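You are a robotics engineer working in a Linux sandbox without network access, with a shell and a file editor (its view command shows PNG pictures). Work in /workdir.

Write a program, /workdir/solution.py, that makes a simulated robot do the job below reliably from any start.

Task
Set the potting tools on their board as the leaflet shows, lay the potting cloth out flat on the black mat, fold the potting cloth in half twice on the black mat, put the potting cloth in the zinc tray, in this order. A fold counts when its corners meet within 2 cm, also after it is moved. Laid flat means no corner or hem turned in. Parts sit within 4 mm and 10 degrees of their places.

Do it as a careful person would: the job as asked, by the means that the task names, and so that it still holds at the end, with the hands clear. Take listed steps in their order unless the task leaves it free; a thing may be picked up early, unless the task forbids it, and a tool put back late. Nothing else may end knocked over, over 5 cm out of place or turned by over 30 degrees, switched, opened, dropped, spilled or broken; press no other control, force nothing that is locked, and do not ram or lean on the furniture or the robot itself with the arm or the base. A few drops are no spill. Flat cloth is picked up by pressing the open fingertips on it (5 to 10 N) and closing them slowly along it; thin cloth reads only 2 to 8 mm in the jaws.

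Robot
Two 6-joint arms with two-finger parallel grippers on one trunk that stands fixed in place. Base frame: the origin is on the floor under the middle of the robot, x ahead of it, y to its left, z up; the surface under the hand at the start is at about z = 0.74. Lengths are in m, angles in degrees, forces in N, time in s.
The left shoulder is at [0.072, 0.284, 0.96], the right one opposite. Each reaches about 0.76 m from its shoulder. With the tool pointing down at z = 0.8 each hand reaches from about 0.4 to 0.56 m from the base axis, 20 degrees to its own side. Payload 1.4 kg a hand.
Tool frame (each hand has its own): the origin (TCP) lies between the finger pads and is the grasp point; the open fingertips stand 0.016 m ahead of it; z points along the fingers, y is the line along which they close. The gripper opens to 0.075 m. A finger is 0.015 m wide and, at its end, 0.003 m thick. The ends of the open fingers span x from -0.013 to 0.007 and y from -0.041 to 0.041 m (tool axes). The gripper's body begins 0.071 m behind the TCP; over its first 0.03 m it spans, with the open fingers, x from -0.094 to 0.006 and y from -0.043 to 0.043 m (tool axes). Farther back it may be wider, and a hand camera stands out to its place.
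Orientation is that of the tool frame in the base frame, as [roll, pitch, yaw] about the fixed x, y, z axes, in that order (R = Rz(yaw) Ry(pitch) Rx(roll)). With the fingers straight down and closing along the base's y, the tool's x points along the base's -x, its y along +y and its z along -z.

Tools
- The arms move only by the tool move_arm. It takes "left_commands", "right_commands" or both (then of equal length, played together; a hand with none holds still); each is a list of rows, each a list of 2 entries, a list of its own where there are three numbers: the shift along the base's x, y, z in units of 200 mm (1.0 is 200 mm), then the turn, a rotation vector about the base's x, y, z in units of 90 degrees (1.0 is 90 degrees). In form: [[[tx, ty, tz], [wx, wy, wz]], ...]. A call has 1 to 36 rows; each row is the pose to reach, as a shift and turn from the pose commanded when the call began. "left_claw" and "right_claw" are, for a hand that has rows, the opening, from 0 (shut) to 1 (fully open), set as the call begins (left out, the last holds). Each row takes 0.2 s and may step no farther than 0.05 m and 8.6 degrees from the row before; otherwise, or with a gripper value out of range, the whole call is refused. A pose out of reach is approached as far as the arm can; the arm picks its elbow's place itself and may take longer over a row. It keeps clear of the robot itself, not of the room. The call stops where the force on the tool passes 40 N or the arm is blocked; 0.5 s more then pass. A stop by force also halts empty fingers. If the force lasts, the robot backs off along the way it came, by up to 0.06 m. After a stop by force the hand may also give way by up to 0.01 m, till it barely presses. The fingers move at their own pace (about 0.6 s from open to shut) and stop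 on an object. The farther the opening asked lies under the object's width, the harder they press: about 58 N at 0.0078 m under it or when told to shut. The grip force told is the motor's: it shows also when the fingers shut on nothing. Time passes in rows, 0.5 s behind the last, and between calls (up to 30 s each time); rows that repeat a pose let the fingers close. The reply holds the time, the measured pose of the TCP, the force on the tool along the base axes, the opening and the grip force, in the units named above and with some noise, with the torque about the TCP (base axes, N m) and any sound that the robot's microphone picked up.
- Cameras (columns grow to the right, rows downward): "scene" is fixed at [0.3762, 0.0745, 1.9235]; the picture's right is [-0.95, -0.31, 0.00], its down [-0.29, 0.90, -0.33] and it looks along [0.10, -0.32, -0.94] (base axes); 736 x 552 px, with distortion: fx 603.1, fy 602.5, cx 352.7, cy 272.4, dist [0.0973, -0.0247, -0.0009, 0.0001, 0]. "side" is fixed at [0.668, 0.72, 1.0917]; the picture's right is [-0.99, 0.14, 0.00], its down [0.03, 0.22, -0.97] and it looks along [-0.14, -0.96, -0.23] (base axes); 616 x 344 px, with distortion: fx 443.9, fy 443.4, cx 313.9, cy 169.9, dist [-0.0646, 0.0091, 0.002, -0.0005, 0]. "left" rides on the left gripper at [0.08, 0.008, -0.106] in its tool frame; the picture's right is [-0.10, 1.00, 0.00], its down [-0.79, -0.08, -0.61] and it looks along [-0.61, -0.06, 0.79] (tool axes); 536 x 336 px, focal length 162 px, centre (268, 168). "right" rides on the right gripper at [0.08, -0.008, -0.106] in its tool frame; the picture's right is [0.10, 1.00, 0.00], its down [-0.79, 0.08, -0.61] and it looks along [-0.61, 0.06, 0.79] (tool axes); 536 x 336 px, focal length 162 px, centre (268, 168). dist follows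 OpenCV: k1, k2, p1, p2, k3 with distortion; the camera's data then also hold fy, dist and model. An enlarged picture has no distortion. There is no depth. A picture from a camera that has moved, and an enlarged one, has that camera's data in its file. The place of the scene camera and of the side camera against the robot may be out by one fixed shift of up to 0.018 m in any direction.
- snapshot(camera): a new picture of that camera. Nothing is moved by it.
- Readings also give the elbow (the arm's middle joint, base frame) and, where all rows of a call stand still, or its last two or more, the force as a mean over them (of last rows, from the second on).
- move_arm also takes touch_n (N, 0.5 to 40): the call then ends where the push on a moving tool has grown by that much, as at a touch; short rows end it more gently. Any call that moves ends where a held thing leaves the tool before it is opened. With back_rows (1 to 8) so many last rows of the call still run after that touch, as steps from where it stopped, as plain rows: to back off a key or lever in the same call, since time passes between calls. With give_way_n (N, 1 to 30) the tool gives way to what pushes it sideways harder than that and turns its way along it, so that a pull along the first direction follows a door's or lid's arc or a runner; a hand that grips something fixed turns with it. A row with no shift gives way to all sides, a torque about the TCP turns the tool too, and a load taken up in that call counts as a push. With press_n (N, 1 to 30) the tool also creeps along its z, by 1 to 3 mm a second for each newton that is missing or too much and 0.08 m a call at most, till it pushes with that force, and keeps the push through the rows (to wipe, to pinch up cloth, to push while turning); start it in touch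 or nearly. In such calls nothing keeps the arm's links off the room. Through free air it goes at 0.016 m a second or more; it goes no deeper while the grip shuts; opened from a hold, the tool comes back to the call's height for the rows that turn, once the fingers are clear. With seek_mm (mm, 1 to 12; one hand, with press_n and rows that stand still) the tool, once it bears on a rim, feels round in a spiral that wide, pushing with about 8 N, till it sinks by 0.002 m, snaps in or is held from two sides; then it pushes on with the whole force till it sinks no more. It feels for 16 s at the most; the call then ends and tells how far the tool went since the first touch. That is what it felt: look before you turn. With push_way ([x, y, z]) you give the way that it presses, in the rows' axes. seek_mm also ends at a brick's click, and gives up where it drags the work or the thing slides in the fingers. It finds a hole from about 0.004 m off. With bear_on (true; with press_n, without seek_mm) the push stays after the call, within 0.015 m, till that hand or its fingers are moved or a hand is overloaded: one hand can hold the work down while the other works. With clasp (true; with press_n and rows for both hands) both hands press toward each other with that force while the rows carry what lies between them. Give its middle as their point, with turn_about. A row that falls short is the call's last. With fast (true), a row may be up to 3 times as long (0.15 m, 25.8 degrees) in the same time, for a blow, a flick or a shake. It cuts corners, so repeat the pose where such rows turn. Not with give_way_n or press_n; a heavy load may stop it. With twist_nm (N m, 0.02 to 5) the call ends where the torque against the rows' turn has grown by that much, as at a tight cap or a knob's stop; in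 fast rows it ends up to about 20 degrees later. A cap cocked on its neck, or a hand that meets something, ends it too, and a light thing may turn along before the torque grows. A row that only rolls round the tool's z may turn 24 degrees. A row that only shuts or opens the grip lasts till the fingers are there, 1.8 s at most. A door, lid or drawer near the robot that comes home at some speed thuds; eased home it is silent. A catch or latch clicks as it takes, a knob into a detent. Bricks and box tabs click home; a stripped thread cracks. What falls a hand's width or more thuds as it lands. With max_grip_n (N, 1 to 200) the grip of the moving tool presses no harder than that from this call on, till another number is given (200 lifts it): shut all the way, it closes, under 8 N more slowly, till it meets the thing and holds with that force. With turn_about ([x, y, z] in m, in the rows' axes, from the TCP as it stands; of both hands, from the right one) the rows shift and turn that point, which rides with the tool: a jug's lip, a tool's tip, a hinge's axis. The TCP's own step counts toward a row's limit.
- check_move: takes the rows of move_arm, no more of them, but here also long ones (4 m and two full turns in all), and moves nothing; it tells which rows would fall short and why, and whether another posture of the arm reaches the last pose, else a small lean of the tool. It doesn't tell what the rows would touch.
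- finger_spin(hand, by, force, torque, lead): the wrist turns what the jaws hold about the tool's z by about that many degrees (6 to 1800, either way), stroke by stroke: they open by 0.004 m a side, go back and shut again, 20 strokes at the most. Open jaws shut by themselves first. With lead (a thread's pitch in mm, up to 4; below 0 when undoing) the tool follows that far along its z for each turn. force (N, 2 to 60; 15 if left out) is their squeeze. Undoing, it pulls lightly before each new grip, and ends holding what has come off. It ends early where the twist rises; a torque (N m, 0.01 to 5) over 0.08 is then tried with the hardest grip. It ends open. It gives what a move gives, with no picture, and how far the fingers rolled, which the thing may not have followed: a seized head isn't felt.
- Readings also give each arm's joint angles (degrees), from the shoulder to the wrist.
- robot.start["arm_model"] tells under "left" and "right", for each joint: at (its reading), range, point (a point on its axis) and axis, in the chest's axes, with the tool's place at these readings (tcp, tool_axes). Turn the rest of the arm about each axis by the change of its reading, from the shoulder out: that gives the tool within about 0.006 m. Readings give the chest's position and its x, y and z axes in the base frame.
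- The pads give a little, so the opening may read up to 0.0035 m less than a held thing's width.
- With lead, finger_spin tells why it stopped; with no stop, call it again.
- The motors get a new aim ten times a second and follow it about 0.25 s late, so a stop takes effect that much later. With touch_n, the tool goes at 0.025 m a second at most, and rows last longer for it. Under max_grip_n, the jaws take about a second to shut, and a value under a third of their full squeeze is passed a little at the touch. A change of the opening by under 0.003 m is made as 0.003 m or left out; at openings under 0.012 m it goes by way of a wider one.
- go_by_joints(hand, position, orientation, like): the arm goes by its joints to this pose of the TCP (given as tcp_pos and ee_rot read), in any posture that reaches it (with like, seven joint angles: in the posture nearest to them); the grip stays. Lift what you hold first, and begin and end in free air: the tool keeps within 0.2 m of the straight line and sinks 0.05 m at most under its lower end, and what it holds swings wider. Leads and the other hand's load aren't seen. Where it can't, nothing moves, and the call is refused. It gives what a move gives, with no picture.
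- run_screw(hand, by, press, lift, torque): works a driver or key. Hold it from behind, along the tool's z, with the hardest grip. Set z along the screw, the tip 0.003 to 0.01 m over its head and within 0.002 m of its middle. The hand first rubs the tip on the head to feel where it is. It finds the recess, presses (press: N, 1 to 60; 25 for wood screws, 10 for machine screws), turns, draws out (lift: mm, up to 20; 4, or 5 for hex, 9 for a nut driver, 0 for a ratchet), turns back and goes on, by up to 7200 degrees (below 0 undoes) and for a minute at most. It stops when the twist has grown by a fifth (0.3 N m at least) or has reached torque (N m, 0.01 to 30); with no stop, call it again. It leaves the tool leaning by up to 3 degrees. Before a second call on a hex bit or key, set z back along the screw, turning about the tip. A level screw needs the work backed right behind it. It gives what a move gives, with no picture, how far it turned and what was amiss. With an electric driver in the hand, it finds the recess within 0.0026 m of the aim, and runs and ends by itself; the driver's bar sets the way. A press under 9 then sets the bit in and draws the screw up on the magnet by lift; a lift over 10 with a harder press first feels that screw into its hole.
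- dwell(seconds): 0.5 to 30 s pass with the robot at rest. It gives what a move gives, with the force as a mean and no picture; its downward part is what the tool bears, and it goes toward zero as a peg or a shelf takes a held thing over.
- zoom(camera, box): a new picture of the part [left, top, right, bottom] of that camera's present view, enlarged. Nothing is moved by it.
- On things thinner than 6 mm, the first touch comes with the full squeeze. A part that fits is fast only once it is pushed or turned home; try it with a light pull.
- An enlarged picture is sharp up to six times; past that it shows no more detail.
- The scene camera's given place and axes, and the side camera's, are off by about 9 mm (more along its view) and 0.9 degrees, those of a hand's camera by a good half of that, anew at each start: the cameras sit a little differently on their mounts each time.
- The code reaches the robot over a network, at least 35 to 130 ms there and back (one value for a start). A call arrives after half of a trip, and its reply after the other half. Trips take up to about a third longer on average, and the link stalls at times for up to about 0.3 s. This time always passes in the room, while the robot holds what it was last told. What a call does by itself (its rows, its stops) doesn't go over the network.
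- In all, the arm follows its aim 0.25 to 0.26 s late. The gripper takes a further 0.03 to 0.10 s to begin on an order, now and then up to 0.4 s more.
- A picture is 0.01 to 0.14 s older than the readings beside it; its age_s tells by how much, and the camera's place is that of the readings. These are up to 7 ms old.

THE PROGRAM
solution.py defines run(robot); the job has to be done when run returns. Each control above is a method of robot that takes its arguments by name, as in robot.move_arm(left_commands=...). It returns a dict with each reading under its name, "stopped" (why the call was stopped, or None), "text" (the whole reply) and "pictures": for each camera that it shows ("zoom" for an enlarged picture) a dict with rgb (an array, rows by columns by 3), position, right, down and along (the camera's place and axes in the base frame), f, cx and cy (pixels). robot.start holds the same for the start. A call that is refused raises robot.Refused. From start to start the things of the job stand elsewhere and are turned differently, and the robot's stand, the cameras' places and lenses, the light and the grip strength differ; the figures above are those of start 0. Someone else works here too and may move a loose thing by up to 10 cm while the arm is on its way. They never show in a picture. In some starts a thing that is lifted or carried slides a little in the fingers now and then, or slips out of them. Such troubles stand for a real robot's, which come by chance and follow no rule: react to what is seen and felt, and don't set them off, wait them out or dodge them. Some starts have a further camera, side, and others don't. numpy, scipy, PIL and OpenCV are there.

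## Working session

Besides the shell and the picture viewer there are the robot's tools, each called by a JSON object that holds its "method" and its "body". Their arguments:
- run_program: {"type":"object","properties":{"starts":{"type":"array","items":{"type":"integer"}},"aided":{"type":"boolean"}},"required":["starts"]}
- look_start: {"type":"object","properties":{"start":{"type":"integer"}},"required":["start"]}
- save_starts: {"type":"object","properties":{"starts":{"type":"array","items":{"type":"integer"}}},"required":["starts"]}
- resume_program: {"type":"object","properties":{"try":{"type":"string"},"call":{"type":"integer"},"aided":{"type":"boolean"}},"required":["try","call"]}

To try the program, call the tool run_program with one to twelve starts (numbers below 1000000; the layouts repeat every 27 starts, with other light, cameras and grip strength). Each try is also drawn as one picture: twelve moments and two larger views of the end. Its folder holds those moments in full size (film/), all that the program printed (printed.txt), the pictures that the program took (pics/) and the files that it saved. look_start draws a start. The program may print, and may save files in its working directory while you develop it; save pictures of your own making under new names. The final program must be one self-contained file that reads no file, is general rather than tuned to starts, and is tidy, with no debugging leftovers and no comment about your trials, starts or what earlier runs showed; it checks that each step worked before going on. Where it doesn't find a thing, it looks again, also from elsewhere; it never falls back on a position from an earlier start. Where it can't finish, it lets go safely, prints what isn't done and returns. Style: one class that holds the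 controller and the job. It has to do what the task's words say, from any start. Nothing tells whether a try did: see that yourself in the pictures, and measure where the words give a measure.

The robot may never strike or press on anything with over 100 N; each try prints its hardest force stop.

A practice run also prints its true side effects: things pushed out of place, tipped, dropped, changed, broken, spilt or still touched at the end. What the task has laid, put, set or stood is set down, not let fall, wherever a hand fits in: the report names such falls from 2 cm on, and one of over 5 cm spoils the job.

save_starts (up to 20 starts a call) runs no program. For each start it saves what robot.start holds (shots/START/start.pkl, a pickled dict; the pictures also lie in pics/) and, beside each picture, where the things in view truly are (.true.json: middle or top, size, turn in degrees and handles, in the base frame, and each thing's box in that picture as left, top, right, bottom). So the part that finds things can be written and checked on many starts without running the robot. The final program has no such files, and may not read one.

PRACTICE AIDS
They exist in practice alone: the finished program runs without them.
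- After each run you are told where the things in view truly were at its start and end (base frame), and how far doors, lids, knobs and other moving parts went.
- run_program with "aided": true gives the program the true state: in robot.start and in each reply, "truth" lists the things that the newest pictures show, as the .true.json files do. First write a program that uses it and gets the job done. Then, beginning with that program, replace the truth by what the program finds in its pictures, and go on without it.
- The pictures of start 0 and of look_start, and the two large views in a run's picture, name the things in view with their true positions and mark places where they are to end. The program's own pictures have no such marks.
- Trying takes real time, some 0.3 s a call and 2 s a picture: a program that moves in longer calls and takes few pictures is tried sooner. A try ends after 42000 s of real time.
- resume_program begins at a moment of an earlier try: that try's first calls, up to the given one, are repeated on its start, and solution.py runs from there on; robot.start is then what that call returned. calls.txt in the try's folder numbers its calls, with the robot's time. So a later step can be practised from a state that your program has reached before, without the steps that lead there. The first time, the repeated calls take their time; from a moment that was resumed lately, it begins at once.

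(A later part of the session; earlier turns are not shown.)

```bash
cd /workdir && cat src/h_plan.py exp/devhead.py exp/clib.py exp/plib.py exp/q3.py exp/p1.py mk.sh
```

```text
    # ------------------------------------------------------------ keeping clear

    def solids(self, skip=()):
        found = {"platform": [solid(pose(p=PLATFORM[0]), PLATFORM[1])]}
        found["table"] = [solid(pose(p=[0, 0, TABLE_Z - 0.1]), (3, 3, 0.1))]
        found.update(self.furniture(), **self.item_solids(), heap=self.heap)
        return [s for name, parts in found.items() if name not in skip for s in parts]

    def furniture(self):
        F = self.table_frame()
        rim = [solid(self.tray @ pose(p=[*(TRAY_HALF * side), 0]), (*np.where(side, 0.002, TRAY_HALF), TRAY_RIM))
               for side in ((1, 0), (-1, 0), (0, 1), (0, -1))]
        return {"board": [solid(shifted(self.board, -UP * 0.02), (*BOARD_HALF, 0.02))], "tray": rim,
                "leaflet": [solid(F @ pose(turn([0, 0.55, 0]), [0.38, 0.335, 0.1]), (0.06, 0.25, 0.17))],
                "wall": [solid(F @ pose(p=[0.97, 0, 0]), (0.5, 3, 3))]}

    def item_solids(self):
        return {item.name: [solid(self.poses[item.name] @ s.T, s.half, s.radius) for s in item.solids] for item in KIT if item.name in self.poses}

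    def clearance(self, hand, T, q, gap, skip=(), load=None):
        """Least distance of an arm, at true tool poses T with angles q, from the things round it and the other arm."""
        balls = hand_balls(gap) if load is None else np.vstack([hand_balls(gap), load])
        centres, solids = placed(T, balls[:, :3]), self.solids(skip)
        links, link_radii = arm_balls(hand, q)
        least = np.minimum(least_distance(solids, centres, balls[:, 3]), least_distance(solids, links, link_radii))
        if OTHER[hand] not in skip:
            other = OTHER[hand]
            theirs = hand_balls(self.gap(other))[::3]
            others, other_radii = arm_balls(other, self.motor_angles(other))
            others = np.vstack([others, apply(self.where(other), theirs[:, :3]), SHOULDER[other], SHOULDER[other] - 0.06 * UP])
            other_radii = np.r_[other_radii, theirs[:, 3] + 0.01, 0.06, 0.06]
            mine, radii = np.concatenate([centres[:, ::3], links], 1), np.r_[balls[::3, 3] + 0.01, link_radii]
            for centre, radius in zip(others, other_radii):
                least = np.minimum(least, (np.linalg.norm(mine - centre, axis=2) - radii).min(1) - radius)
        foot = solid(pose(p=SHOULDER[hand] - 0.05 * UP), (0, 0, 0.1), 0.055)
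        return np.minimum(least, least_distance([foot], centres, balls[:, 3]))

    def pose_quality(self, hand, T, gap, skip=(), load=None):
        """Joint slack and clearance for true tool poses; poses out of reach get no clearance."""
        q, slack = self.angles_for(hand, T)
        room, ok = np.full(len(T), -1.0), slack > 0.02
        if ok.any():
            room[ok] = self.clearance(hand, T[ok], q[ok], gap, skip, load)
        return slack, room

    def way_to(self, hand, goal, gap=0.0, load=None, skip=()):
        """Joint path to these motor angles, by way of a raised posture where the direct way is not clear."""
        start, width = self.motor_angles(hand), max(gap, self.gap(hand))

        def room(route):
            q = np.concatenate([np.linspace(a, b, int(np.abs(b - a).max() / 0.04) + 2) for a, b in zip(route, route[1:])])
            T = np.array([true_pose(hand, self.errors[hand], x, 0.0) for x in q])
            clear = self.clearance(hand, T, q, width, skip, load)
            from_start, to_goal = (np.linalg.norm(T[:, :3, 3] - T[i, :3, 3], axis=1) for i in (0, -1))
            wanted = np.minimum(0.03, np.minimum(clear[0] - 0.004 + 0.1 * from_start, clear[-1] - 0.004 + 0.1 * to_goal))
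            return (clear - wanted).min()

        def raised(q, by):
            return np.clip(q - by * np.array([0, 1.0, 0.2, -0.8, 0, 0]), JOINT_LOW + 0.05, JOINT_HIGH - 0.05)

        def folded(q):
            return np.r_[q[0], PARKED[1:4] - [0.25, 0, 0.25], PARKED[4], q[5]]

        routes = [[start, goal]] + [[start, raised((start + goal) / 2, by), goal] for by in (0.2, 0.45)]
        routes += [[start, raised(start, by), raised(goal, by), goal] for by in (0.2, 0.45)]
        routes += [[start, raised(start, 0.25), folded(start), folded(goal), raised(goal, 0.25), goal]]
        route = next((r for r in routes if room(r) >= 0), None) or max(routes, key=room)
        return [q for a, b in zip(route, route[1:]) for q in self.swing(hand, b, a)]

    def travel(self, hand, T, gap=None, load=None, skip=(), **options):
        """Takes an arm clear of everything to a tool pose, setting its opening on the way."""
        path = self.way_to(hand, self.angles_for(hand, T)[0], gap or 0.0, load, skip)
        return self.play({hand: path}, None if gap is None else {hand: gap}, free=True, **options)

    def park(self, hands=HANDS):
        """Folds arms out to their sides, clear of the table and of the scene camera's view."""
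        hands = [h for h in hands if np.abs(self.motor_angles(h) - PARKED).max() > 0.1]
        if hands:
            self.play({h: self.way_to(h, PARKED) if self.mat is not None else self.swing(h, PARKED) for h in hands}, free=True)

    def arms_apart(self, poses, gap=0.01):
        """Least distance between the two arms at these tool poses (n x 4 x 4 for each)."""
        balls, sets = hand_balls(gap)[::2], []
        for h in HANDS:
            links, radii = arm_balls(h, self.angles_for(h, poses[h])[0])
            sets.append(np.concatenate([placed(poses[h], balls[:, :3]), links], 1))
        radii, (a, b) = np.r_[balls[:, 3] + 0.004, radii], sets
        squares = (a ** 2).sum(2)[:, :, None] + (b ** 2).sum(2)[:, None] - 2 * a @ b.transpose(0, 2, 1)
        return (np.sqrt(np.maximum(squares, 0)) - radii[:, None] - radii).min((1, 2))

    def tip(self, hand):
        return apply(self.where(hand), FINGERTIP)

    def plan_carry(self, hand, points, start, wishes, hinge=None, others=None):
        """Tool poses, near the wished axes, that lead the fingertips from a start pose through points; and their cost.

        A hinge is the tool axis that lies along a held crease; others are the other hand's poses at the same times."""
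        last, body = self.angles_for(hand, start)[0][None], hand_balls(0.01)
        body, turns = body[body[:, 2] < -0.005], NEAR_TURNS if hinge is None else hinge_turns(hinge)
        totals, layers = np.zeros(1), []
        for i, (p, wish) in enumerate(zip(points, wishes)):
            if hinge is None:
                T = tip_poses(np.concatenate([wish @ turns, turn([0, 0, heading(p - SHOULDER[hand])]) @ STANCES]), p)
                cost = 0.7 * (2 - T[:, :3, 1] @ wish[:, 1] - T[:, :3, 2] @ wish[:, 2])
            else:
                T = tip_poses(wish @ turns, p)
                cost = 6 * (1 - T[:, :3, :3] @ hinge @ (wish @ hinge)) + (6 if i == len(points) - 1 else 0.5) * (1 - T[:, :3, 2] @ wish[:, 2])
            q, slack = self.angles_for(hand, T)
            cost += 3 * np.maximum(0.2 - slack, 0)
            best = np.argsort(cost + 100 * (slack < 0.04))[:min(250, (slack >= 0.04).sum())]
            if not len(best):
                return None, math.inf
            T, q = T[best], q[best]
            room = self.clearance(hand, T, q, 0.01, skip=("table", OTHER[hand]))
            room = np.minimum(room, (placed(T, body[:, :3])[..., 2] - body[:, 3]).min(1) - MAT_Z + 0.018)
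            cost = cost[best] + 60 * np.maximum(0.028 - room, 0) + 50 * (room < 0.008)
            if others is not None:
                cost += crowding(self.arms_apart({hand: T, OTHER[hand]: others[i][None]})) / 2
            steps = totals + 3 * (((q[:, None] - last) * [1, 1, 1, 1, 1, 0.6]) ** 2).sum(2)
            layers.append((T, steps.argmin(1)))
            totals, last = steps.min(1) + cost, q
        k, poses = totals.argmin(), []
        for T, back in layers[::-1]:
            poses.insert(0, T[k])
            k = back[k]
        return poses, float(totals.min())

    def follow(self, plans, step=0.03, **options):
        """Leads one or both hands through their poses in step with each other."""
        last, paths = {h: self.where(h) for h in plans}, {h: [] for h in plans}
        for goals in zip(*plans.values()):
            goals = dict(zip(plans, goals))
            count = max(len(self.line(h, goals[h], step, last[h])) for h in plans)
            for h in plans:
                between = [blend(last[h], goals[h], (i + 1) / count) for i in range(count)]
                tips = np.linspace(apply(last[h], FINGERTIP), apply(goals[h], FINGERTIP), count + 1)[1:]
                paths[h] += list(self.angles_for(h, tip_poses(np.array(between)[:, :3, :3], tips))[0])
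            last = goals
        return self.play(paths, **{"free": True, **options})

    def plan_routes(self, starts, routes, axes=None, creased=False):
        """Plans the fingertips' polylines from start poses; axes are the wished tool axes at their corners."""
        plans, costs, tasks = {}, {}, {}
        points, at = waypoints([[apply(starts[h], FINGERTIP), *routes[h]] for h in routes], 0.06)
        for h, p in zip(routes, points):
            marks = [pose(R) for R in [starts[h][:3, :3], *(axes[h] if axes else [starts[h][:3, :3]] * len(routes[h]))]]
            wishes = [blend(marks[math.ceil(s) - 1], marks[math.ceil(s)], s - math.ceil(s) + 1)[:3, :3] for s in at]
            tasks[h] = (h, p, starts[h], wishes, unit(np.cross(starts[h][:3, 1], UP)) @ starts[h][:3, :3] if creased else None)
            plans[h], costs[h] = self.plan_carry(*tasks[h])
            if costs[h] >= 50:
                return plans, costs[h]
        if len(plans) == 2 and crowding(self.arms_apart({h: np.array(plans[h]) for h in HANDS})).any():
            for h in (*HANDS, HANDS[0]):
                plans[h], costs[h] = self.plan_carry(*tasks[h], plans[OTHER[h]])
        return plans, sum(costs.values())

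    def carry(self, routes, axes=None, step=0.03, **options):
        """Leads the fingertips of one or both hands along polylines; returns False if there is no clear way."""
        plans, cost = self.plan_routes({h: self.where(h) for h in routes}, routes, axes)
        if cost < 50:
            self.follow(plans, step, **options)
        return cost < 50

    def passable(self, plans):
        """Whether the robot itself finds the hands' way through these poses clear of its body and of its other arm."""
        rows = {}
        for h, poses in plans.items():
            origin = tool_pose(h, self.aim[h])
            goals = [tool_pose(h, q) for q in self.angles_for(h, np.array(poses))[0]]
            rows[h + "_commands"] = [(pose_change(origin, T) / ROW_UNITS[:, None]).tolist() for T in goals[:36]]
        try:
            return shortfall(self.robot.check_move(**rows)) < 0.004
        except self.robot.Refused:
            return True


import pickle, time, glob, os
from PIL import Image
np.set_printoptions(precision=3, suppress=True, linewidth=200)
LOG = open('dev.txt', 'w')
def log(*a):
    print(*a, file=LOG); LOG.flush()
def slim(cam):
    return {k: v for k, v in vars(cam).items() if k not in ('image', 'tones', 'maps')}
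def things(r):
    return {t['name']: t for t in r['truth']}
class Counted:
    def __init__(s, robot):
        s._r = robot; s.start = robot.start; s.Refused = robot.Refused; s.n = 0; s.real = {}; s.truth = {t['name']: t for t in robot.start.get('truth', [])}
    def __getattr__(s, k):
        f = getattr(s._r, k)
        def g(**a):
            s.n += 1
            t0 = time.time(); r = f(**a); key = k + ('P' if 'press_n' in a else ''); s.real[key] = s.real.get(key, 0) + time.time() - t0
            if r.get('truth'): s.truth.update({t['name']: t for t in r['truth']})
            if r.get('stopped'): log('   [stop]', s.n, r['stopped'][:70])
            if 'short' in r.get('text',''): i=r['text'].index('short');log('   [short]',s.n,r['text'][max(0,i-80):i+120].replace('\n',' '))
            return r
        return g
def ck_key(r): return 'ck_%.1f_%.3f_%.3f' % (r['clock'], r['left_tcp_pos'][0], r['right_tcp_pos'][1])
def checkpoint(j, name=''):
    j.reading = j.robot.dwell(seconds=0.5)
    d = {k: v for k, v in vars(j).items() if k not in ('robot', 'reading', 'sightings')}
    d['_n'] = j.robot.n; d['_pos'] = (j.reading['clock'], j.reading['left_tcp_pos'], j.reading['right_tcp_pos'])
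    pickle.dump(d, open('ck_%d.pkl' % j.robot.n, 'wb')); log('CHECKPOINT', name, 'call', j.robot.n, 'clock', j.reading['clock'])
def restore(robot):
    r = robot.start; best = None
    for f in sorted(glob.glob('/workdir/runs/*/ck_*.pkl'))[::-1][:400]:
        d = pickle.load(open(f, 'rb')); c, l, rr = d['_pos']
        e = abs(c - r['clock']) * .01 + norm(np.subtract(l, r['left_tcp_pos'])) + norm(np.subtract(rr, r['right_tcp_pos']))
        if best is None or e < best[0]: best = (e, d, f)
        if e < 3e-4: break
    log('restored', best[2], best[0])
    j = PottingJob.__new__(PottingJob); vars(j).update(best[1]); j.robot = Counted(robot); j.robot.n = j._n; j.reading = r
    j.aim_lost=dict.fromkeys(HANDS,True);vars(j).setdefault('rolls',{});vars(j).setdefault('handled',set())
    if j.band['left'].ndim==1: j.band={h:np.tile(FRICTION_BAND,(2,1)) for h in HANDS}
    return j
def ortho_view(cam, T, half, res):
    xs = np.arange(-half, half, res) + res / 2
    X, Y = np.meshgrid(xs, xs[::-1]); return sample(cam.rgb, project(cam, apply(T, np.stack([X, Y, 0 * X], -1))))
def box_round(cam, P, margin=8):
    u = project(cam, P); lo = u.min(0) - margin; hi = u.max(0) + margin; h, w = cam.rgb.shape[:2]
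    return [max(0, lo[0]), max(0, lo[1]), min(w, hi[0]), min(h, hi[1])]
FRAMES = []
def frame(im, label=''):
    im = np.ascontiguousarray(im); cv2.putText(im, str(label), (4, 16), 0, .55, (255, 255, 0), 1)
    Image.fromarray(im).save('f_%03d.png' % len(FRAMES)); FRAMES.append(label)
def draw_view(v,truth=None):
    im=np.ascontiguousarray(v.rgb[::-1]);H=im.shape[0]
    def px(p): q=(np.asarray(p)[:2]-v.origin)/PLAN_STEP;return int(q[0]),int(H-1-q[1])
    for c in v.corners:
        col=(0,255,0) if c.own>.5 else (255,128,0) if c.own>.1 else (0,128,255)
        for s in c.sides: cv2.line(im,px(c.tip),px(c.tip+.02*s),col,1)
    if truth is not None:
        for k,p in enumerate(truth): cv2.putText(im,str(k),px(p),0,.5,(0,255,255))
    for p in getattr(v,'marks',[]): cv2.circle(im,px(p),3,(255,0,255),-1)
    return im[60:-60,60:-60]
def true_corners(j): return np.array(j.robot.truth['potting cloth']['own_corners'])
def top(j,label=''):
    if not hasattr(j,'backdrop'): j.backdrop=None
    v=j.look_at_cloth();t=j.robot.truth['potting cloth'];C=true_corners(j)
    frame(draw_view(v,C),'%s %.2f %.2f'%(label,t['lies_open'],v.share))
    log(label,'corners',np.round(C*1e3).astype(int).tolist(),t['lies_open'],t['top_z'],'t %.0f'%j.reading['clock'],'n',j.robot.n)
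    return v,C
def side(j,label='',name='side',box=None):
    frame(j.picture(name,box).rgb,label)
    log(label,'corners',np.round(true_corners(j)*1e3).astype(int).tolist(),'tips',j.tip('left'),j.tip('right'),j.gap('left'),j.gap('right'))
def side_zoom(j,label,p,half=.08):
    c=camera_of(j.robot.snapshot(camera='side')['pictures']['side']);side(j,label,'side',box_round(c,box_corners(p,half),0))
def hem_pinch(j,h,tip,u,n,gap=.035,inset=.006,end=.009):
    for k in range(3):
        p=tip+u*(gap/2+end)+n*(inset+.003*k)
        T,c=j.pinch_pose(h,p,heading(u),gap,.1);ok=j.pinch(h,T,gap)
        log(h,'pinch cost %.1f'%c,'lean',round(np.degrees(np.arccos(-T[2,2]))),ok,j.gap(h),(j.pressed-apply(T,FINGERTIP))*1e3,(j.shut-apply(T,FINGERTIP))*1e3,(j.tip(h)-j.shut)*1e3)
        frame(j.picture(h,[188,90,348,190]).rgb,'lift')
        if ok: return True
        j.work_jaws([h],gap)
def dev_hang(j):
    j.robot.snapshot(camera='left');log('   hang',np.round(true_corners(j)*1e3).astype(int).tolist(),j.tip('left'),j.tip('right'))
def dev_end(j): pass
def tray_things(j):
    T=j.robot.truth;d={}
    for n,t in T.items():
        if 'size' in t and any(k in n for k in ('bottle','blower','tub','spool')): d[n]=[solid(pose(p=t['centre']),(0,0,t['size'][2]/2),t['size'][0]/2)]
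        elif 'mini' in n: d[n]=[solid(flat_pose(*t['centre'],math.radians(t['yaw'])),np.array(t['size'])/2)]
    return d
def keep_view(j,v,k):
    pickle.dump(dict(origin=v.origin,tones=v.tones.astype(np.float16),unk=v.unk,rgb=v.rgb,truth=j.robot.truth['potting cloth']),open('v_%s.pkl'%k,'wb'))
def times(j): log('real',{k:round(v) for k,v in j.robot.real.items()},'cpu %.0f'%time.process_time())
def near_view(j,p,label,half=.07):
    v=j.look_at_cloth('scene',np.asarray(p)[:2],half);frame(cv2.resize(v.rgb[::-1],None,fx=2,fy=2),label);return v
def nearest_hand(j,p,along,gap):
    o={h:j.pinch_pose(h,p[:2],along,gap) for h in HANDS};h=min(o,key=lambda h:o[h][1]+norm(p[:2]-SHOULDER[h][:2]));return h,o[h][0],o[h][1]
def misfit(j):
    C=true_corners(j);d={(a,b):round(norm(C[a]-C[b])*1e3) for a,b in itertools.combinations(range(4),2)};return {k:v for k,v in d.items() if v<90}
def sidepic(j,label,p,half=.2):
    if 'side' in j.gains:
        c=camera_of(j.robot.snapshot(camera='side')['pictures']['side']);frame(cv2.resize(j.picture('side',box_round(c,box_corners(p,half),0)).rgb,None,fx=.8,fy=.8),label)
def crease_fold(j,pts,along,L,ends,way,gap=.035,drag=.04,swing=0):
    axes={}
    for h,p in pts.items():
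        T,c=j.pinch_pose(h,p,along,gap,.05);log(h,'cost',c);j.travel(h,shifted(T,.06*UP),gap,still=0)
        ok=j.pinch(h,T,gap);axes[h]=T[:3,:3]
        if not ok: return
    j.carry({h:[np.r_[p,MAT_Z+L+.035]] for h,p in pts.items()},free=False)
    mid=np.r_[np.mean(list(pts.values()),0),MAT_Z+L/2];sidepic(j,'hang',mid);dev_hang(j)
    R=turn([0,0,swing])
    log('lay',j.carry({h:j.lay_route(ends[h],way,L,drag) for h in pts},{h:[R@axes[h]]*5 for h in pts},free=False));sidepic(j,'laid',mid);dev_hang(j)
    j.let_go(list(pts),gap);j.park();v,C=top(j,'fold');log(misfit(j));sidepic(j,'free',mid)
    return v,C
import traceback
VIEWS=[]
def tcloth(j): return j.robot.truth.get('potting cloth') if hasattr(j.robot,'truth') else None
def keepv(j,v,tag,**more):
    k='%03d_%s'%(len(VIEWS),tag);VIEWS.append(k)
    pickle.dump(dict(origin=v.origin,tones=v.tones.astype(np.float16),unk=np.packbits(v.unk),rgb=cv2.imencode('.png',v.rgb)[1],truth=tcloth(j),mat=j.mat,tmat=getattr(j.robot,'truth',{}).get('black mat'),scene=j.scene_pose,**more),open('v_%s.pkl'%k,'wb'));return k
def tshort(j):
    t=tcloth(j)
    if not t: return ''
    C=np.array(t['own_corners']);return 'open %.2f tshort %s z %s'%(t['lies_open'],np.round(376-np.linalg.norm(C-np.roll(C,1,0),axis=1)*1e3).astype(int).tolist(),np.round(C[:,2]*1e3-742).astype(int).tolist())
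def dev_smooth(j,v,s,astray):
    log('SMOOTH',keepv(j,v,'smooth'),'share %.3f flaw %.0f astray %.0f'%(v.share,s.flaw*1e3,astray*1e3),*[np.round(x*1e3).astype(int).tolist() for x in (s.missing,s.notches,s.short,s.slack[:2])],tshort(j),'t %.0f'%j.reading['clock'])
def dev_round(j,v,g):
    log('ROUND',keepv(j,v,'round',marks=[x.point for x in (g or {}).values()]),'share %.2f'%v.share,g and {h:'%.1f'%x.corner.own for h,x in g.items()},tshort(j),'t %.0f n %d'%(j.reading['clock'],j.robot.n))
def dev_near(j,near,view,point): keepv(j,near,'near',point=point)
def dev_hang(j): pass
def dev_laid(j):
    j.robot.snapshot(camera='left');log('   laid',pairs(j))
def pairs(j):
    t=tcloth(j)
    if not t: return ''
    C=np.array(t['own_corners']);return {'%d%d'%(a,b):np.round((C[b]-C[a])*1e3).astype(int).tolist() for a,b in itertools.combinations(range(4),2) if norm(C[a]-C[b])<.12}
def dev_place(j,p): j.flat_truth=true_corners(j).copy();log('   fold: grip %d mid %s way %d %s'%(np.degrees(heading(p.grip.u)),p.middle,np.degrees(heading(p.way)),np.round(p.parts,1)),'tilt',[round(np.degrees(np.arcsin(abs(p.plans[h][-1][2,1])))) for h in HANDS])
def dev_ridge(j,view,place,shifts):
    ref=keepv(j,view,'ref');C0=np.array(j.flat_truth);g=place.grip
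    for h in HANDS:
        p=g.middle+SIDE[h]*g.reach*g.u;v=j.look_at_cloth(h,p,.2)
        if v: keepv(j,v,'lift',hand=h,T=j.where(h),ref=ref,point=p,way=place.way,shift=shifts[h],u=g.u)
    log('   hems moved',np.round((true_corners(j)-C0)[:,:2]@place.way*1e3))
def folded_view(j,tag,near=None):
    j.park();j.track_furniture(j.picture('scene'));v=j.look_at_cloth('scene',near);w=j.look_at_cloth('scene',v.middle,.24 if v.share>.35 else .16)
    log('FOLD',keepv(j,w,tag),'share %.3f'%w.share,pairs(j),'top',(tcloth(j) or {}).get('top_z'),'t %.0f n %d'%(j.reading['clock'],j.robot.n));return w
def offset(j): return j.mat[:2,3]-np.array(j.robot.truth['black mat']['top'][:2]) if 'black mat' in j.robot.truth else np.zeros(2)
def tpose(j,n):
    t=j.robot.truth.get(n);return t and (np.round(np.array(t['centre'][:2])*1e3).tolist(),t['yaw'])
def guarded(f,*a):
    try: return f(*a)
    except Exception: log('CRASH',traceback.format_exc()[-900:])
def dev_strip(j,v,s,flaw,here,best): log('STRIP',keepv(j,v,'strip'),'share %.3f flaw %.0f'%(v.share,flaw*1e3),*[np.round(x*1e3).astype(int).tolist() for x in (s.sides,s.ragged,s.skew)],'facing %d here %.1f/%.1f best %.1f/%.1f swing %d by %s'%(np.degrees(heading(s.facing)),here.cost,here.grip,best.cost,best.grip,np.degrees(best.swing),best.middle-s.middle),pairs(j))
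def dev_tray(j,v,m): log('TRAYED',keepv(j,v,'tray'),'share %.3f margin %.0f'%(v.share,m*1e3),pairs(j),'t %.0f n %d'%(j.reading['clock'],j.robot.n))
def dev_packet(j,v,P,swing): log('PACKET',keepv(j,v,'packet'),'share %.3f'%v.share,np.round(P.sides*1e3).astype(int).tolist(),'swing %d'%np.degrees(swing),pairs(j))
def tray_name(j): return 'zinc tray' if 'zinc tray' in j.robot.truth else 'kit tray'
def dev_stage(j,name,arg=None):
    j.stage=(name,arg)
    if name=='items':
        log('ITEMS',[dev_seat(j,it)[5:] for it in KIT],'intr %.3f %.3f'%(j.intrusion(j.board,BOARD_HALF),j.intrusion(j.tray,TRAY_HALF)),j.strayed('board'),j.strayed('tray'))
    if name in('fold1','fold2'):
        v=folded_view(j,name);sidepic(j,name,np.r_[v.middle,MAT_Z],.13)
    checkpoint(j,name);times(j)
def dev_done(j):
    j.picture('scene');log('END',[dev_seat(j,it)[5:] for it in KIT],j.strayed('board'),j.strayed('tray'),pairs(j));times(j)
L=HALF_SIDE
C=[(-.24,.2),(-.22,.18),(-.14,.15),(-.105,.129),(-.065,.094),(-.02,.035),(0,.008)]
V=[('drag',[(C,.03),([(.04,.008)],.03),([(.08,.008)],.03)]),
 ('jerk',[(C,.03),([(.08,.008)],.1)]),
 ('fast',[(C[:1],.03),([(-.1,.16),(0,.08),(.06,.012)],.14)]),
 ('fast2',[(C[:1],.03),([(-.12,.12),(-.02,.03),(0.0,.008)],.14)]),
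 ('nodrag',[([(-.17,.2),(-.17,.165),(-.14,.15),(-.1,.11),(-.025,.03),(0,.008)],.03)]),
 ('closedlow',[([(s,z+dz/2,0,dz) for (s,z),dz in zip(C,(.1,.1,.1,.09,.08,.05,0))],.03)]),
 ('openlow',[([(s,z+dz/2,0,-dz) for (s,z),dz in zip(C,(.1,.1,.1,.09,.08,.05,0))],.03)]),
 ('wiggle',[([(s,z,w) for (s,z),w in zip(C,(0,0,.03,-.03,.03,-.03,0))],.03)]),
 ('pump',[(C[:5],.03),([(-.06,.13),(-.05,.09),(-.04,.13),(-.03,.09),(-.02,.13),(-.01,.09)],.04),([(.04,.035),(.06,.008)],.03)]),
 ('toclosed',[([(s,z,-(s+.1)*.6) for (s,z) in C],.03)]),
 ('toopen',[([(s,z,(s+.1)*.6) for (s,z) in C],.03)]),
 ('taut',[([(s,z,0,0,.015) for (s,z) in C],.03)]),
 ('slack',[([(s,z,0,0,e) for (s,z),e in zip(C,(-.02,-.02,-.02,-.02,-.02,-.01,0))],.03)]),
 ]
def run(robot):
    j=restore(robot)
    guarded(body,j);times(j)
def body(j):
    v,st=j.arrange_strip(j.closed);p=j.second_folds(v,st)[0];g=p.grip;poses=g.poses
    def rel(tag):
        j.robot.snapshot(camera='left');C=true_corners(j)+np.r_[offset(j),0];m=(j.tip('left')+j.tip('right'))/2
        log('  ',tag,'s %d z %d'%((m[:2]-end)@p.way*1e3,(m[2]-MAT_Z)*1e3),[[int((c-m)[:2]@p.way*1e3),int((c-m)[:2]@g.u*1e3),int((c[2]-.742)*1e3)] for c in C[[0,3,2,1]]],'MAX %d'%max(misfit(j).values()))
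    end=p.middle+p.way*(HALF_SIDE/2-RIDGE)
    for h,T in poses.items(): j.travel(h,shifted(T,.06*UP),FOLD_GAP,still=2)
    shifts={h:j.cloth_shift(h,v,apply(T,FINGERTIP)[:2]) for h,T in poses.items()}
    j.pinch({h:shifted(T,lift_to(shifts[h],0.)) for h,T in poses.items()},FOLD_GAP,.012,.003);rel('pinched')
    def go(route,step=.03):
        route=[(*r,0,0,0)[:5] for r in route]
        R={h:[np.r_[end+s*p.way+(w+SIDE[h]*(math.sqrt(g.reach**2-dz**2/4)+e))*g.u,MAT_Z+z+SIDE[h]*dz/2] for s,z,w,dz,e in route] for h in HANDS}
        plans,c=j.plan_routes({h:j.where(h) for h in HANDS},R,{h:[turn(math.asin(r[3]/2/g.reach)*np.cross(lift_to(g.u,0.),UP))@poses[h][:3,:3] for r in route] for h in HANDS},creased=True)
        if c>=50: return log('no plan',c)
        if step>.05:
            plans={h:[min(plans[h],key=lambda T:norm(apply(T,FINGERTIP)-x)) for x in R[h]] for h in HANDS};t=j.reading['clock']
            j.play({h:list(j.angles_for(h,np.array(plans[h]))[0]) for h in HANDS},fast=True);log('   took %.1f'%(j.reading['clock']-t))
        else: j.follow(plans,step,free=False)
    go([((g.middle-end)@p.way,.22,(g.middle-end)@g.u)])
    for name,parts in V:
        go([(-.1,.21)])
        for route,step in parts: go(route,step);rel(name)
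    j.release_crease(HANDS);v=folded_view(j,'fold2')
def run(robot):
    j=PottingJob(Counted(robot));j.keep=0
    log('UNDONE',guarded(j.perform));guarded(dev_done,j)
#!/bin/bash
cd /workdir; cat src/[a-y]_*.py exp/devhead.py $(for n in "$@"; do echo exp/$n.py; done) > solution.py
```

```bash
cd /workdir && grep -v '^   \(moved\|stroke\|pinch\|again\)' runs/045_start21/dev.txt | sed -n '/CHECKPOINT flat/,/CHECKPOINT fold2/p' | cut -c1-260 | head -40; echo; head -40 runs/043*/dev.txt | cut -c1-170; grep -n "def hinge_turns" -A12 src/*.py
```

```text
CHECKPOINT flat call 650 clock 1031.1
real {'go_by_joints': 32, 'move_arm': 859, 'snapshot': 30, 'zoom': 46, 'dwell': 1, 'move_armP': 166} cpu 41
   fold: grip 90 mid [0.401 0.188] way -179 [0.2 0.5 5.8] tilt [23, 31]
   shift left [-2.4  1.4] 0.98 known 0.62
   shift right [ 0.6 -0.4] 0.98 known 0.79
   hems moved [ 28. -18. -23.  22.]
   laid {'01': [-1, 4, 0], '23': [-2, -1, 9]}
   board share 0.98 [-0.1  0. ]
FOLD 014_fold1 share 0.511 {'01': [-1, 4, 0], '23': [-2, 0, 9]} top 0.755 t 1086 n 688
CHECKPOINT fold1 call 691 clock 1087.3
real {'go_by_joints': 37, 'move_arm': 932, 'snapshot': 32, 'zoom': 50, 'dwell': 2, 'move_armP': 184, 'check_move': 0} cpu 43
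   board share 0.98 [ 0.1 -0.1]
STRIP 015_strip share 0.515 flaw 2 [381, 191, 377, 191] [2, 1, 2, 1] 2 facing -178 here 4.7/3.8 best 1.5/0.8 swing 90 by [ 0.022 -0.083] {'01': [-1, 4, 0], '23': [-2, 0, 9]}
   board share 0.98 [-0.   0.1]
   tray moved [-2.5 -2.5]
STRIP 016_strip share 0.516 flaw 1 [380, 191, 379, 191] [1, 1, 1, 1] 2 facing -153 here 204.7/203.2 best 1.4/0.8 swing 59 by [-0.046 -0.054] {'01': [-3, 3, 0], '23': [-1, -1, 10]}
   board share 0.98 [ 0.  -0.1]
   tray moved [5. 0.]
STRIP 017_strip share 0.513 flaw 3 [378, 190, 382, 190] [2, 2, 2, 1] 4 facing -129 here 2.0/0.9 best 1.2/0.8 swing 40 by [ 0.004 -0.035] {'01': [-2, 3, 0], '23': [-1, -1, 10]}
CHECKPOINT strip call 719 clock 1133.0
real {'go_by_joints': 41, 'move_arm': 962, 'snapshot': 34, 'zoom': 51, 'dwell': 3, 'move_armP': 210, 'check_move': 0} cpu 47
   fold: grip 49 mid [0.415 0.146] way -40 [0.8 0.5 3.5] tilt [7, 0]
   shift left [-2.6  1.9] 0.98 known 0.73
   shift right [1.6 2.6] 0.98 known 0.84
   hems moved [ 20.  22. -21. -35.]
   laid {'01': [-16, 0, 3], '02': [-3, -2, -8], '03': [25, -9, -8], '12': [13, -2, -11], '13': [41, -9, -11], '23': [28, -7, 0]}
   board share 0.98 [0.1 0.1]
FOLD 023_fold2 share 0.260 {'01': [-17, 0, 3], '02': [-4, -2, -8], '03': [24, -9, -8], '12': [13, -2, -11], '13': [41, -9, -11], '23': [28, -7, 0]} top 0.777 t 1180 n 748
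CHECKPOINT fold2 call 751 clock 1181.8

restored /workdir/runs/040_start1/ck_754.pkl 0.0006572595368400385
   board share 0.92 [-0.  -0.1]
   tray score 1.94 [0. 0.]
STRIP 000_strip share 0.514 flaw 2 [380, 190, 380, 191] [2, 2, 2, 1] 1 facing -131 here 1.5/1.2 best 0.9/0.8 swing 29 by [-0.014 -0.04 ] {'03': [-1, -3, -1], '12': [-2, 1
   stroke left [-47. -77.   0.] 19 [[0, 0, 5], [0, 0, 5], [-44, -69, 6]]
   board share 0.92 [0. 0.]
   tray score 1.94 [0. 0.]
STRIP 001_strip share 0.513 flaw 2 [379, 190, 380, 190] [2, 1, 2, 2] 1 facing -115 here 1.0/0.7 best 0.8/0.8 swing 20 by [ 0.007 -0.035] {'03': [1, -3, -1], '12': [-2, 0,
   shift left [-3.6  1.1] 0.99 known 0.69
   shift right [1.6 0.6] 0.99 known 0.83
   pinch left lean 24 0.0055 [[2, -2, 7], [2, -2, 5], [0, -1, 5]]
   pinch right lean 24 0.0036 [[2, 2, 7], [1, 1, 5], [1, 0, 5]]
   pinched s -59 z 17 [[-167, 89, 2], [-167, 87, 1], [166, 87, 2], [167, 88, 4]] MAX 3
   drag s 0 z 13 [[-165, 97, 3], [-162, 96, 2], [-160, 99, 1], [-142, 106, 1]] MAX 25
   drag s 38 z 14 [[-163, 99, 3], [-161, 98, 2], [-158, 101, 1], [-140, 108, 1]] MAX 25
   drag s 80 z 13 [[-166, 94, 3], [-163, 93, 2], [-161, 95, 1], [-144, 103, 1]] MAX 24
   jerk s -1 z 12 [[-166, 95, 3], [-165, 93, 1], [-163, 97, 1], [-143, 103, 1]] MAX 25
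   took 1.3
   jerk s 83 z 12 [[-165, 90, 3], [-164, 89, 1], [-161, 92, 1], [-141, 99, 1]] MAX 26
   fast s -240 z 200 [[3, 93, 27], [13, 91, 25], [15, 96, 25], [23, 94, 33]] MAX 21
   took 2.3
   fast s 64 z 12 [[-161, 97, 2], [-159, 96, 1], [-155, 102, 1], [-136, 106, 1]] MAX 27
   fast2 s -239 z 200 [[7, 94, 27], [16, 91, 25], [19, 95, 25], [27, 93, 32]] MAX 21
   took 1.9
   fast2 s 2 z 10 [[-166, 88, 3], [-167, 87, 1], [-158, 93, 1], [-144, 95, 1]] MAX 24
   nodrag s 0 z 12 [[-155, 104, 1], [-133, 108, 2], [-130, 111, 1], [-117, 108, 1]] MAX 38
   closedlow s 0 z 12 [[-92, 124, 1], [-70, 104, 9], [0, 117, 3], [7, 87, 1]] MAX 80
   openlow s 0 z 13 [[-145, 10, 1], [-120, -3, 1], [-127, -14, 1], [-101, -4, 1]] MAX 46
   wiggle s -1 z 13 [[-166, 87, 4], [-161, 87, 1], [-154, 87, 1], [-138, 89, 1]] MAX 28
   pump s -65 z 94 [[-125, 91, 3], [-122, 90, 1], [-117, 94, 1], [-95, 96, 1]] MAX 30
   pump s -10 z 88 [[-85, 101, 4], [-83, 100, 1], [-79, 103, 1], [-58, 104, 1]] MAX 28
   pump s 61 z 12 [[-162, 98, 4], [-160, 98, 1], [-155, 102, 1], [-134, 104, 1]] MAX 29
   toclosed s 1 z 12 [[-161, 104, 3], [-156, 105, 1], [-147, 114, 1], [-130, 114, 1]] MAX 32
   toopen s -1 z 12 [[-166, 82, 5], [-163, 76, 1], [-159, 78, 1], [-141, 77, 1]] MAX 25
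   taut s 1 z 16 [[-169, 87, 4], [-169, 86, 1], [-164, 89, 1], [-141, 91, 1]] MAX 29
   slack s -1 z 11 [[-166, 95, 3], [-164, 94, 1], [-153, 103, 1], [-137, 102, 1]] MAX 30
   board share 0.92 [0. 0.]
   tray score 1.94 [0. 0.]
FOLD 004_fold2 share 0.261 {'01': [29, -6, -2], '02': [15, 2, -2], '03': [1, -1, -2], '12': [-14, 8, 0], '13': [-28, 5, 0], '23': [-14, -3, 0]} top 0.767 t 1442 n 851
real {'snapshot': 19, 'zoom': 3, 'go_by_joints': 14, 'move_arm': 455, 'move_armP': 41} cpu 16
src/d_space.py:64:def hinge_turns(hinge):
src/d_space.py-65-    """Turns of a tool that holds a crease: wide ones about the crease, and small ones about the other two axes."""
src/d_space.py-66-    y = np.array([0.0, 1.0, 0.0])
src/d_space.py-67-    return np.array([turn(tilt * hinge) @ turn(twist * y) @ turn(skew * np.cross(hinge, y)) for tilt in np.radians(np.arange(-60, 61, 7.5))
src/d_space.py-68-                     for twist in np.radians(np.arange(-24, 25, 8)) for skew in np.radians([-10, 0, 10])])
src/d_space.py-69-
src/d_space.py-70-
src/d_space.py-71-def crowding(apart):
src/d_space.py-72-    """The cost of bringing the two arms this near to each other."""
src/d_space.py-73-    return 30 * np.maximum(0.045 - apart, 0) + 100 * (apart < 0.012)
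src/d_space.py-74-
src/d_space.py-75-
src/d_space.py-76-def tip_poses(R, points):
```

```bash
cd /workdir && cat vl.py mock.py | head -90; sed -n 1,75p src/a_geom.py | grep -n "JOINT_\|PARKED\|SHOULDER\|FINGERTIP\|_Z" ; grep -n "JOINT_LOW *[,=]\|^PARKED\|^FINGERTIP\|^LINK\|^UPPER" src/*.py
```

```text
# montage of new-format v_ files: vv.py cols size files...
exec(open('dev.py').read())
import sys,pickle
from PIL import Image
def vload(f):
    d=pickle.load(open(f,'rb'));rgb=cv2.imdecode(d['rgb'],1);n=rgb.shape[0]
    unk=np.unpackbits(d['unk'])[:n*n].reshape(n,n)>0
    V=cloth_view(d['origin'],d['tones'].astype(np.float32),unk,d['origin']+n*PLAN_STEP/2)
    if V is None: V=NS(origin=d['origin'],share=0)
    V.rgb=rgb;V.d=d;V.tones=d['tones'].astype(np.float32);V.off=d['mat'][:2,3]-np.array(d['tmat']['top'][:2]) if d['tmat'] else np.zeros(2)
    V.C=np.array(d['truth']['own_corners']) if d['truth'] else None
    return V
def job(ck):
    d=pickle.load(open(ck,'rb'));j=PottingJob.__new__(PottingJob);vars(j).update(d);j.reading={}
    for h in HANDS:
        T=tool_pose(h,PARKED);j.reading.update({h+'_tcp_pos':T[:3,3].tolist(),h+'_ee_rot':Rotation.from_matrix(T[:3,:3]).as_euler('xyz',degrees=True).tolist(),h+'_finger_gap':.06})
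    return j
def log(*a): print(*a)
# kinematic stand-in for the robot: catches crashes and infeasible plans offline
exec(open('/workdir/dev.py').read())
import time
def log(*a):
    if VERB: print(*a)
VERB=True
def dev_hang(j): pass
def dev_end(j): pass
def TT(t,z=None):
    c=t.get('centre',t.get('top'));return flat_pose(c[0],c[1],c[2] if z is None else z,math.radians(t['yaw']))
def layout(i):
    t={}
    for k in (i%27+27,i%27):
        if k<40: t.update(truth(k))
    for f in glob.glob('/workdir/tmp/truth_%d.pkl'%(i%27)): t={**pickle.load(open(f,'rb')),**t}
    if 'kit tray' in t: t.setdefault('zinc tray',t['kit tray'])
    if i%27==10: t.setdefault('black mat',{'top':[.416,.19,.742],'yaw':-90})
    return t
class Mock:
    class Refused(Exception): pass
    def __init__(s,i):
        s.start=start(i);s.cmd={h:read_pose(s.start,h) for h in HANDS};s.gap={h:.075 for h in HANDS};s.clock=0;s.tex=None;s.width=.002;s.maxspan=9;s.calls=0;s.stuck={};s.far=0
    def read(s):
        r={'stopped':None,'clock':s.clock,'text':''};P={h:s.stuck.get(h,s.cmd[h]).copy() for h in HANDS}
        d=apply(P['left'],FINGERTIP)-apply(P['right'],FINGERTIP)
        if max(s.gap.values())<.005 and norm(d)>s.maxspan and P['left'][2,3]>1:
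            for h in HANDS: P[h][:3,3]-=SIDE[h]*unit(d)*(norm(d)-s.maxspan)*.25
        for h in HANDS:
            r[h+'_tcp_pos']=P[h][:3,3].tolist();r[h+'_ee_rot']=Rotation.from_matrix(P[h][:3,:3]).as_euler('xyz',degrees=True).tolist();r[h+'_finger_gap']=s.gap[h];r[h+'_ft_force']=[0,0,0];r[h+'_grip_force']=0;r[h+'_joint angles']=[0]*7
        return r
    def move_arm(s,**k):
        s.calls+=1
        for h in HANDS:
            rows=k.get(h+'_commands')
            if rows is None: continue
            assert 1<=len(rows)<=36;A=s.cmd[h];last=A;m=3 if k.get('fast') else 1
            for t,w in rows:
                T=pose(turn(np.array(w)*math.pi/2)@A[:3,:3],A[:3,3]+np.array(t)*.2);S=inverse(last)@T
                assert norm(S[:3,3])<=.05*m and norm(turn_of(S))<=math.radians(8.6)*m,('row too long',norm(S[:3,3]),norm(turn_of(S)));last=T
                s.far+=solve_arm(h,T)[1]<-.05 and h not in s.stuck
            s.cmd[h]=last;n=len(rows)
            if 'press_n' in k and h not in s.stuck:
                s.stuck[h]=last;s.cmd[h]=shifted(last,(k['press_n']+3)*give(h,solve_arm(h,last)[0])[1])
            elif 'press_n' not in k: s.stuck.pop(h,0)
            if h+'_claw' in k: s.gap[h]=max(s.width,k[h+'_claw']*.075)
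        s.clock+=.2*n+.6;return s.read()
    def go_by_joints(s,hand,position,orientation,like=None):
        s.cmd[hand]=pose(Rotation.from_euler('xyz',orientation,degrees=True).as_matrix(),position);s.stuck.pop(hand,0);s.clock+=1;return s.read()
    def dwell(s,seconds): s.clock+=seconds;return s.read()
    def cam(s,name,box=None):
        p=dict(s.start['pictures'][name]);h,w=p['rgb'].shape[:2]
        if name in HANDS:
            T=s.cmd[name]@MOUNT[name];p.update(position=T[:3,3],right=T[:3,0],down=T[:3,1],along=T[:3,2])
        if box is not None:
            assert box[2]>box[0] and box[3]>box[1] and box[0]>=0 and box[1]>=0 and box[2]<=w and box[3]<=h,box
            k=min(736/(box[2]-box[0]),736/(box[3]-box[1]));w,h=int(k*(box[2]-box[0])),int(k*(box[3]-box[1]))
            p.update(f=p['f']*k,fy=p.get('fy',p['f'])*k,cx=(p['cx']-box[0])*k,cy=(p['cy']-box[1])*k,dist=None)
        c=camera_of(p);P=on_plane(c,np.stack(np.meshgrid(np.arange(w),np.arange(h)),-1),MAT_Z)
        p['rgb']=sample(s.tex,(P[...,:2]-s.org)/.001);return p
    def snapshot(s,camera): return {'pictures':{camera:s.cam(camera)}}
    def zoom(s,camera,box): return {'pictures':{'zoom':s.cam(camera,box)}}
def mock_job(i):
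    r=Mock(i);j=PottingJob(r);t=layout(i)
    j.band={h:np.zeros((2,6)) for h in HANDS};j.learn_friction=lambda *a:0;j.calibrated=True;j.scene_pose=j.scene.T;j.gains={k:np.ones(3) for k in j.gains}
    j.park()
    j.mat=TT(t['black mat'],MAT_Z);j.board=TT(t['tool board'],BOARD_Z);j.tray=TT(t['zinc tray'],TRAY_Z)
    return j,t
def board_talls(j):
    return {n:[solid(j.board@pose(p=[x,y,h/2-.01]),(0,0,h/2),r)] for n,x,y,r,h in (('blower',.041,.136,.025,.112),('bottle',-.043,.136,.021,.126),('spool',.041,.066,.019,.05),('tub',-.043,.066,.025,.047))}
def paint(j,rgb=None,mask=None,shift=(0,0),yaw=0):
    r=j.robot;r.org=j.mat[:2,3]-.6;G=lift_to(plan_points(j.mat[:2,3],.6),MAT_Z);tex=np.zeros(G.shape,np.uint8);tex[:]=TABLE_GREEN
    tex[(np.abs(apply(inverse(j.mat),G)[...,:2])<MAT_HALF).all(2)]=(75,73,75)
src/a_geom.py:100:UPPER_ARM, FOREARM, FOREARM_SET = 0.264, math.hypot(0.245, 0.06), math.atan2(0.06, 0.245)
src/a_geom.py:102:JOINT_LOW = np.radians([-148, -88, 2, -88, 2, -118])
src/a_geom.py:125:    slack = np.minimum(q - JOINT_LOW, JOINT_HIGH - q).min(-1)
src/c_body.py:6:PARKED = np.radians([-100, -5, 105, 70, 90, 0])
src/c_body.py:9:FINGERTIP = np.array([0.0, 0.0, TIP])
src/g_arms.py:35:        return q, np.minimum(slack + 0.07 * (slack > 0), np.minimum(q - JOINT_LOW, JOINT_HIGH - q).min(-1))
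src/g_arms.py:50:            aims.append(np.clip(anchor - play * sense + lag, JOINT_LOW, JOINT_HIGH))
```

```bash
cd /workdir && sed -n 96,135p src/a_geom.py; cat > t66.py <<'E'
exec(open('vl.py').read())
j=job('runs/045_start21/ck_719.pkl')
# feasible tilt (fingers pointing back) for each hand, by strip place and lay way
for mid in ([.40,.12],[.40,-.05],[.36,.0]):
  print('mid',mid)
  for wd in (0,-40,40,100,120,140,160,180,200,220,240):
    way=direction(math.radians(wd));u=across(way);u=u*np.sign(u[1]);out=[]
    for s,z in ((-.22,.18),(-.105,.129),(0,.015)):
      row=[]
      for h in HANDS:
        p=np.r_[np.array(mid)+way*(.07+s)+SIDE[h]*.08*u,MAT_Z+z];best=[]
        for side in (1,-1):
            R0=hand_axes(heading(way)+side*math.pi/2,0.)
            tl=np.radians(np.arange(0,121,10));ok=[]
            for t in tl:
                T=tip_poses(np.array([turn(t*lift_to(across(way),0.))@R0@turn([0,l,0]) for l in np.radians([-24,-12,0,12,24])]),p)
                ok.append((j.angles_for(h,T)[1]>.05).any())
            best.append(int(np.degrees(tl[ok].max())+.5) if any(ok) else -1)
        row.append('%3d/%3d'%tuple(best))
      out.append(' '.join(row))
    print('%4d'%wd,'  |  '.join(out))
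E
python t66.py
```

```text
# ---------------------------------------------------------------- arm kinematics

SHOULDER = {h: np.array([0.06, 0.3 * SIDE[h], 0.96]) for h in HANDS}
UPPER_ARM, FOREARM, FOREARM_SET = 0.264, math.hypot(0.245, 0.06), math.atan2(0.06, 0.245)
WRIST_LINK, WRIST_IN_TOOL = 0.074, np.array([-0.044, 0.0, -0.1663])
JOINT_LOW = np.radians([-148, -88, 2, -88, 2, -118])
JOINT_HIGH = np.radians([173, 118, 175, 88, 178, 118])


def solve_arm(hand, T):
    """Joint angles for tool poses (... x 4 x 4), and the slack to the nearest limit (radians; below 0 is out of reach)."""
    s = SIDE[hand]
    x, y, z = T[..., :3, 0], T[..., :3, 1], T[..., :3, 2]
    w = T[..., :3, 3] + T[..., :3, :3] @ WRIST_IN_TOOL - SHOULDER[hand]
    swing = np.arctan2(w[..., 1], w[..., 0])
    c, n = np.cos(swing), np.sin(swing)
    z_out, z_side = c * z[..., 0] + n * z[..., 1], c * z[..., 1] - n * z[..., 0]
    pitch = np.arctan2(z_out, z[..., 2]) % (2 * np.pi)
    q5 = np.arccos(np.clip(-s * z_side, -1, 1))
    pivot = np.stack([c * np.cos(pitch), n * np.cos(pitch), -np.sin(pitch)], -1)
    q6 = s * np.arctan2((y * pivot).sum(-1), (x * pivot).sum(-1))
    out = np.hypot(w[..., 0], w[..., 1]) - 0.02 - WRIST_LINK * np.sin(pitch)
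    high = w[..., 2] - WRIST_LINK * np.cos(pitch)
    bend_cos = (out ** 2 + high ** 2 - UPPER_ARM ** 2 - FOREARM ** 2) / (2 * UPPER_ARM * FOREARM)
    bend = np.arccos(np.clip(bend_cos, -1, 1))
    q2 = np.arctan2(out, high) - np.arctan2(FOREARM * np.sin(bend), UPPER_ARM + FOREARM * np.cos(bend))
    q3 = bend + FOREARM_SET
    q = np.stack([-s * swing, q2, q3, pitch - q2 - q3, q5, q6], -1)
    slack = np.minimum(q - JOINT_LOW, JOINT_HIGH - q).min(-1)
    return q, np.minimum(slack, np.where(bend_cos < 1, bend - 0.2, 0.8 - bend_cos))


def arm_joints(hand, q):
    """Shoulder, elbow, forearm end and wrist of an arm at these joint angles (... x 4 x 3)."""
    swing = -SIDE[hand] * q[..., 0]
    angles = np.stack([q[..., 1], q[..., 1] + q[..., 2] - FOREARM_SET, q[..., 1] + q[..., 2] + q[..., 3]], -1)
    lengths = np.array([UPPER_ARM, FOREARM, WRIST_LINK])
    start = np.zeros_like(angles[..., :1])
    out = 0.02 + np.concatenate([start, np.cumsum(lengths * np.sin(angles), -1)], -1)
mid [0.4, 0.12]
   0  30/ 30  40/ -1  |   30/ 20  20/ -1  |   20/ 20   0/ -1
 -40  30/ 30  90/ 90  |   20/ 20  90/ -1  |   10/ 20  70/ -1
  40  80/ 80   0/  0  |   70/ 60  -1/ -1  |   60/ 50  -1/ -1
 100  90/ 90  -1/ 30  |   80/ 90  -1/ 20  |   -1/ 80  20/  0
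 120  90/ 90  -1/ 70  |   80/ 90  -1/ 50  |   -1/ 80  -1/ 30
 140  90/ 90  90/ 90  |   80/ 80  -1/ 80  |   50/ 80  -1/ 70
 160  90/ 90  90/ 90  |   70/ 80  80/ 90  |   60/ 60  -1/ 80
 180  90/ 80  90/100  |   80/ 70  90/ 90  |   80/ 40  -1/ 80
 200  90/ 80 100/110  |   80/ 70  90/ 90  |   80/ 90  80/ 80
 220  90/ 80 120/120  |   80/ -1  90/ 90  |   80/ 90  70/ 70
 240  80/ 80 120/120  |   80/ -1 100/ 90  |   70/ 80  80/ 80
mid [0.4, -0.05]
   0  -1/ 40  30/ 30  |   30/ 30  20/ 30  |   20/ 10  20/ 20
 -40  10/ 10  80/ -1  |    0/  0  70/ -1  |   -1/ -1  60/ -1
  40  -1/ 90  20/ 20  |   -1/ 80  10/ 10  |   -1/ 70  10/  0
 100 100/110  -1/ 70  |   90/ 90  60/ 50  |   80/ 90  50/ 40
 120 100/120  -1/ 80  |   90/ 90  -1/ 80  |   80/ 80  -1/ 70
 140 100/110  80/ 90  |   80/ 90  -1/ 80  |   60/ 70  -1/ 80
 160 100/100  90/ 90  |   90/ 80  80/ 80  |   80/ 60  80/ 80
 180  90/ 90  90/ 90  |   90/ 80  80/ 80  |   80/ -1  40/ 80
 200  90/ 90  90/ 90  |   90/ 80  80/ 80  |   80/ -1  60/ 70
 220  90/ 80 100/100  |   80/ -1  80/ 80  |   80/ -1  80/ 70
 240  80/ -1 100/ 90  |   60/ -1  90/ 80  |   50/ -1  80/ 70
mid [0.36, 0.0]
   0  40/ 40  40/ 40  |   40/ 30  30/ 40  |   30/ 30  20/ 30
 -40  10/ 20  80/ -1  |   10/ 10  80/ -1  |    0/  0  70/ -1
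  40  -1/ 80  10/ 10  |   -1/ 80  10/ 10  |   70/ 70   0/  0
 100  90/100  -1/ 50  |   80/ 90  50/ 40  |   -1/ 80  40/ 30
 120  90/100  -1/ 80  |   80/ 90  -1/ 70  |   60/ 80  -1/ 60
 140  90/100  80/ 90  |   80/ 80  -1/ 80  |   60/ 70  -1/ 80
 160  90/ 90  80/ 90  |   80/ 80  80/ 80  |   80/ 50  80/ 80
 180  90/ 90  90/ 90  |   80/ 80  80/ 90  |   80/ -1  -1/ 80
 200  90/ 80  90/ 90  |   80/ 80  80/ 80  |   80/ 80  50/ 80
 220  90/ 80 100/100  |   80/ -1  80/ 80  |   80/ -1  70/ 60
 240  80/ -1 100/100  |   70/ -1  90/ 80  |   60/ -1  80/ 60
```

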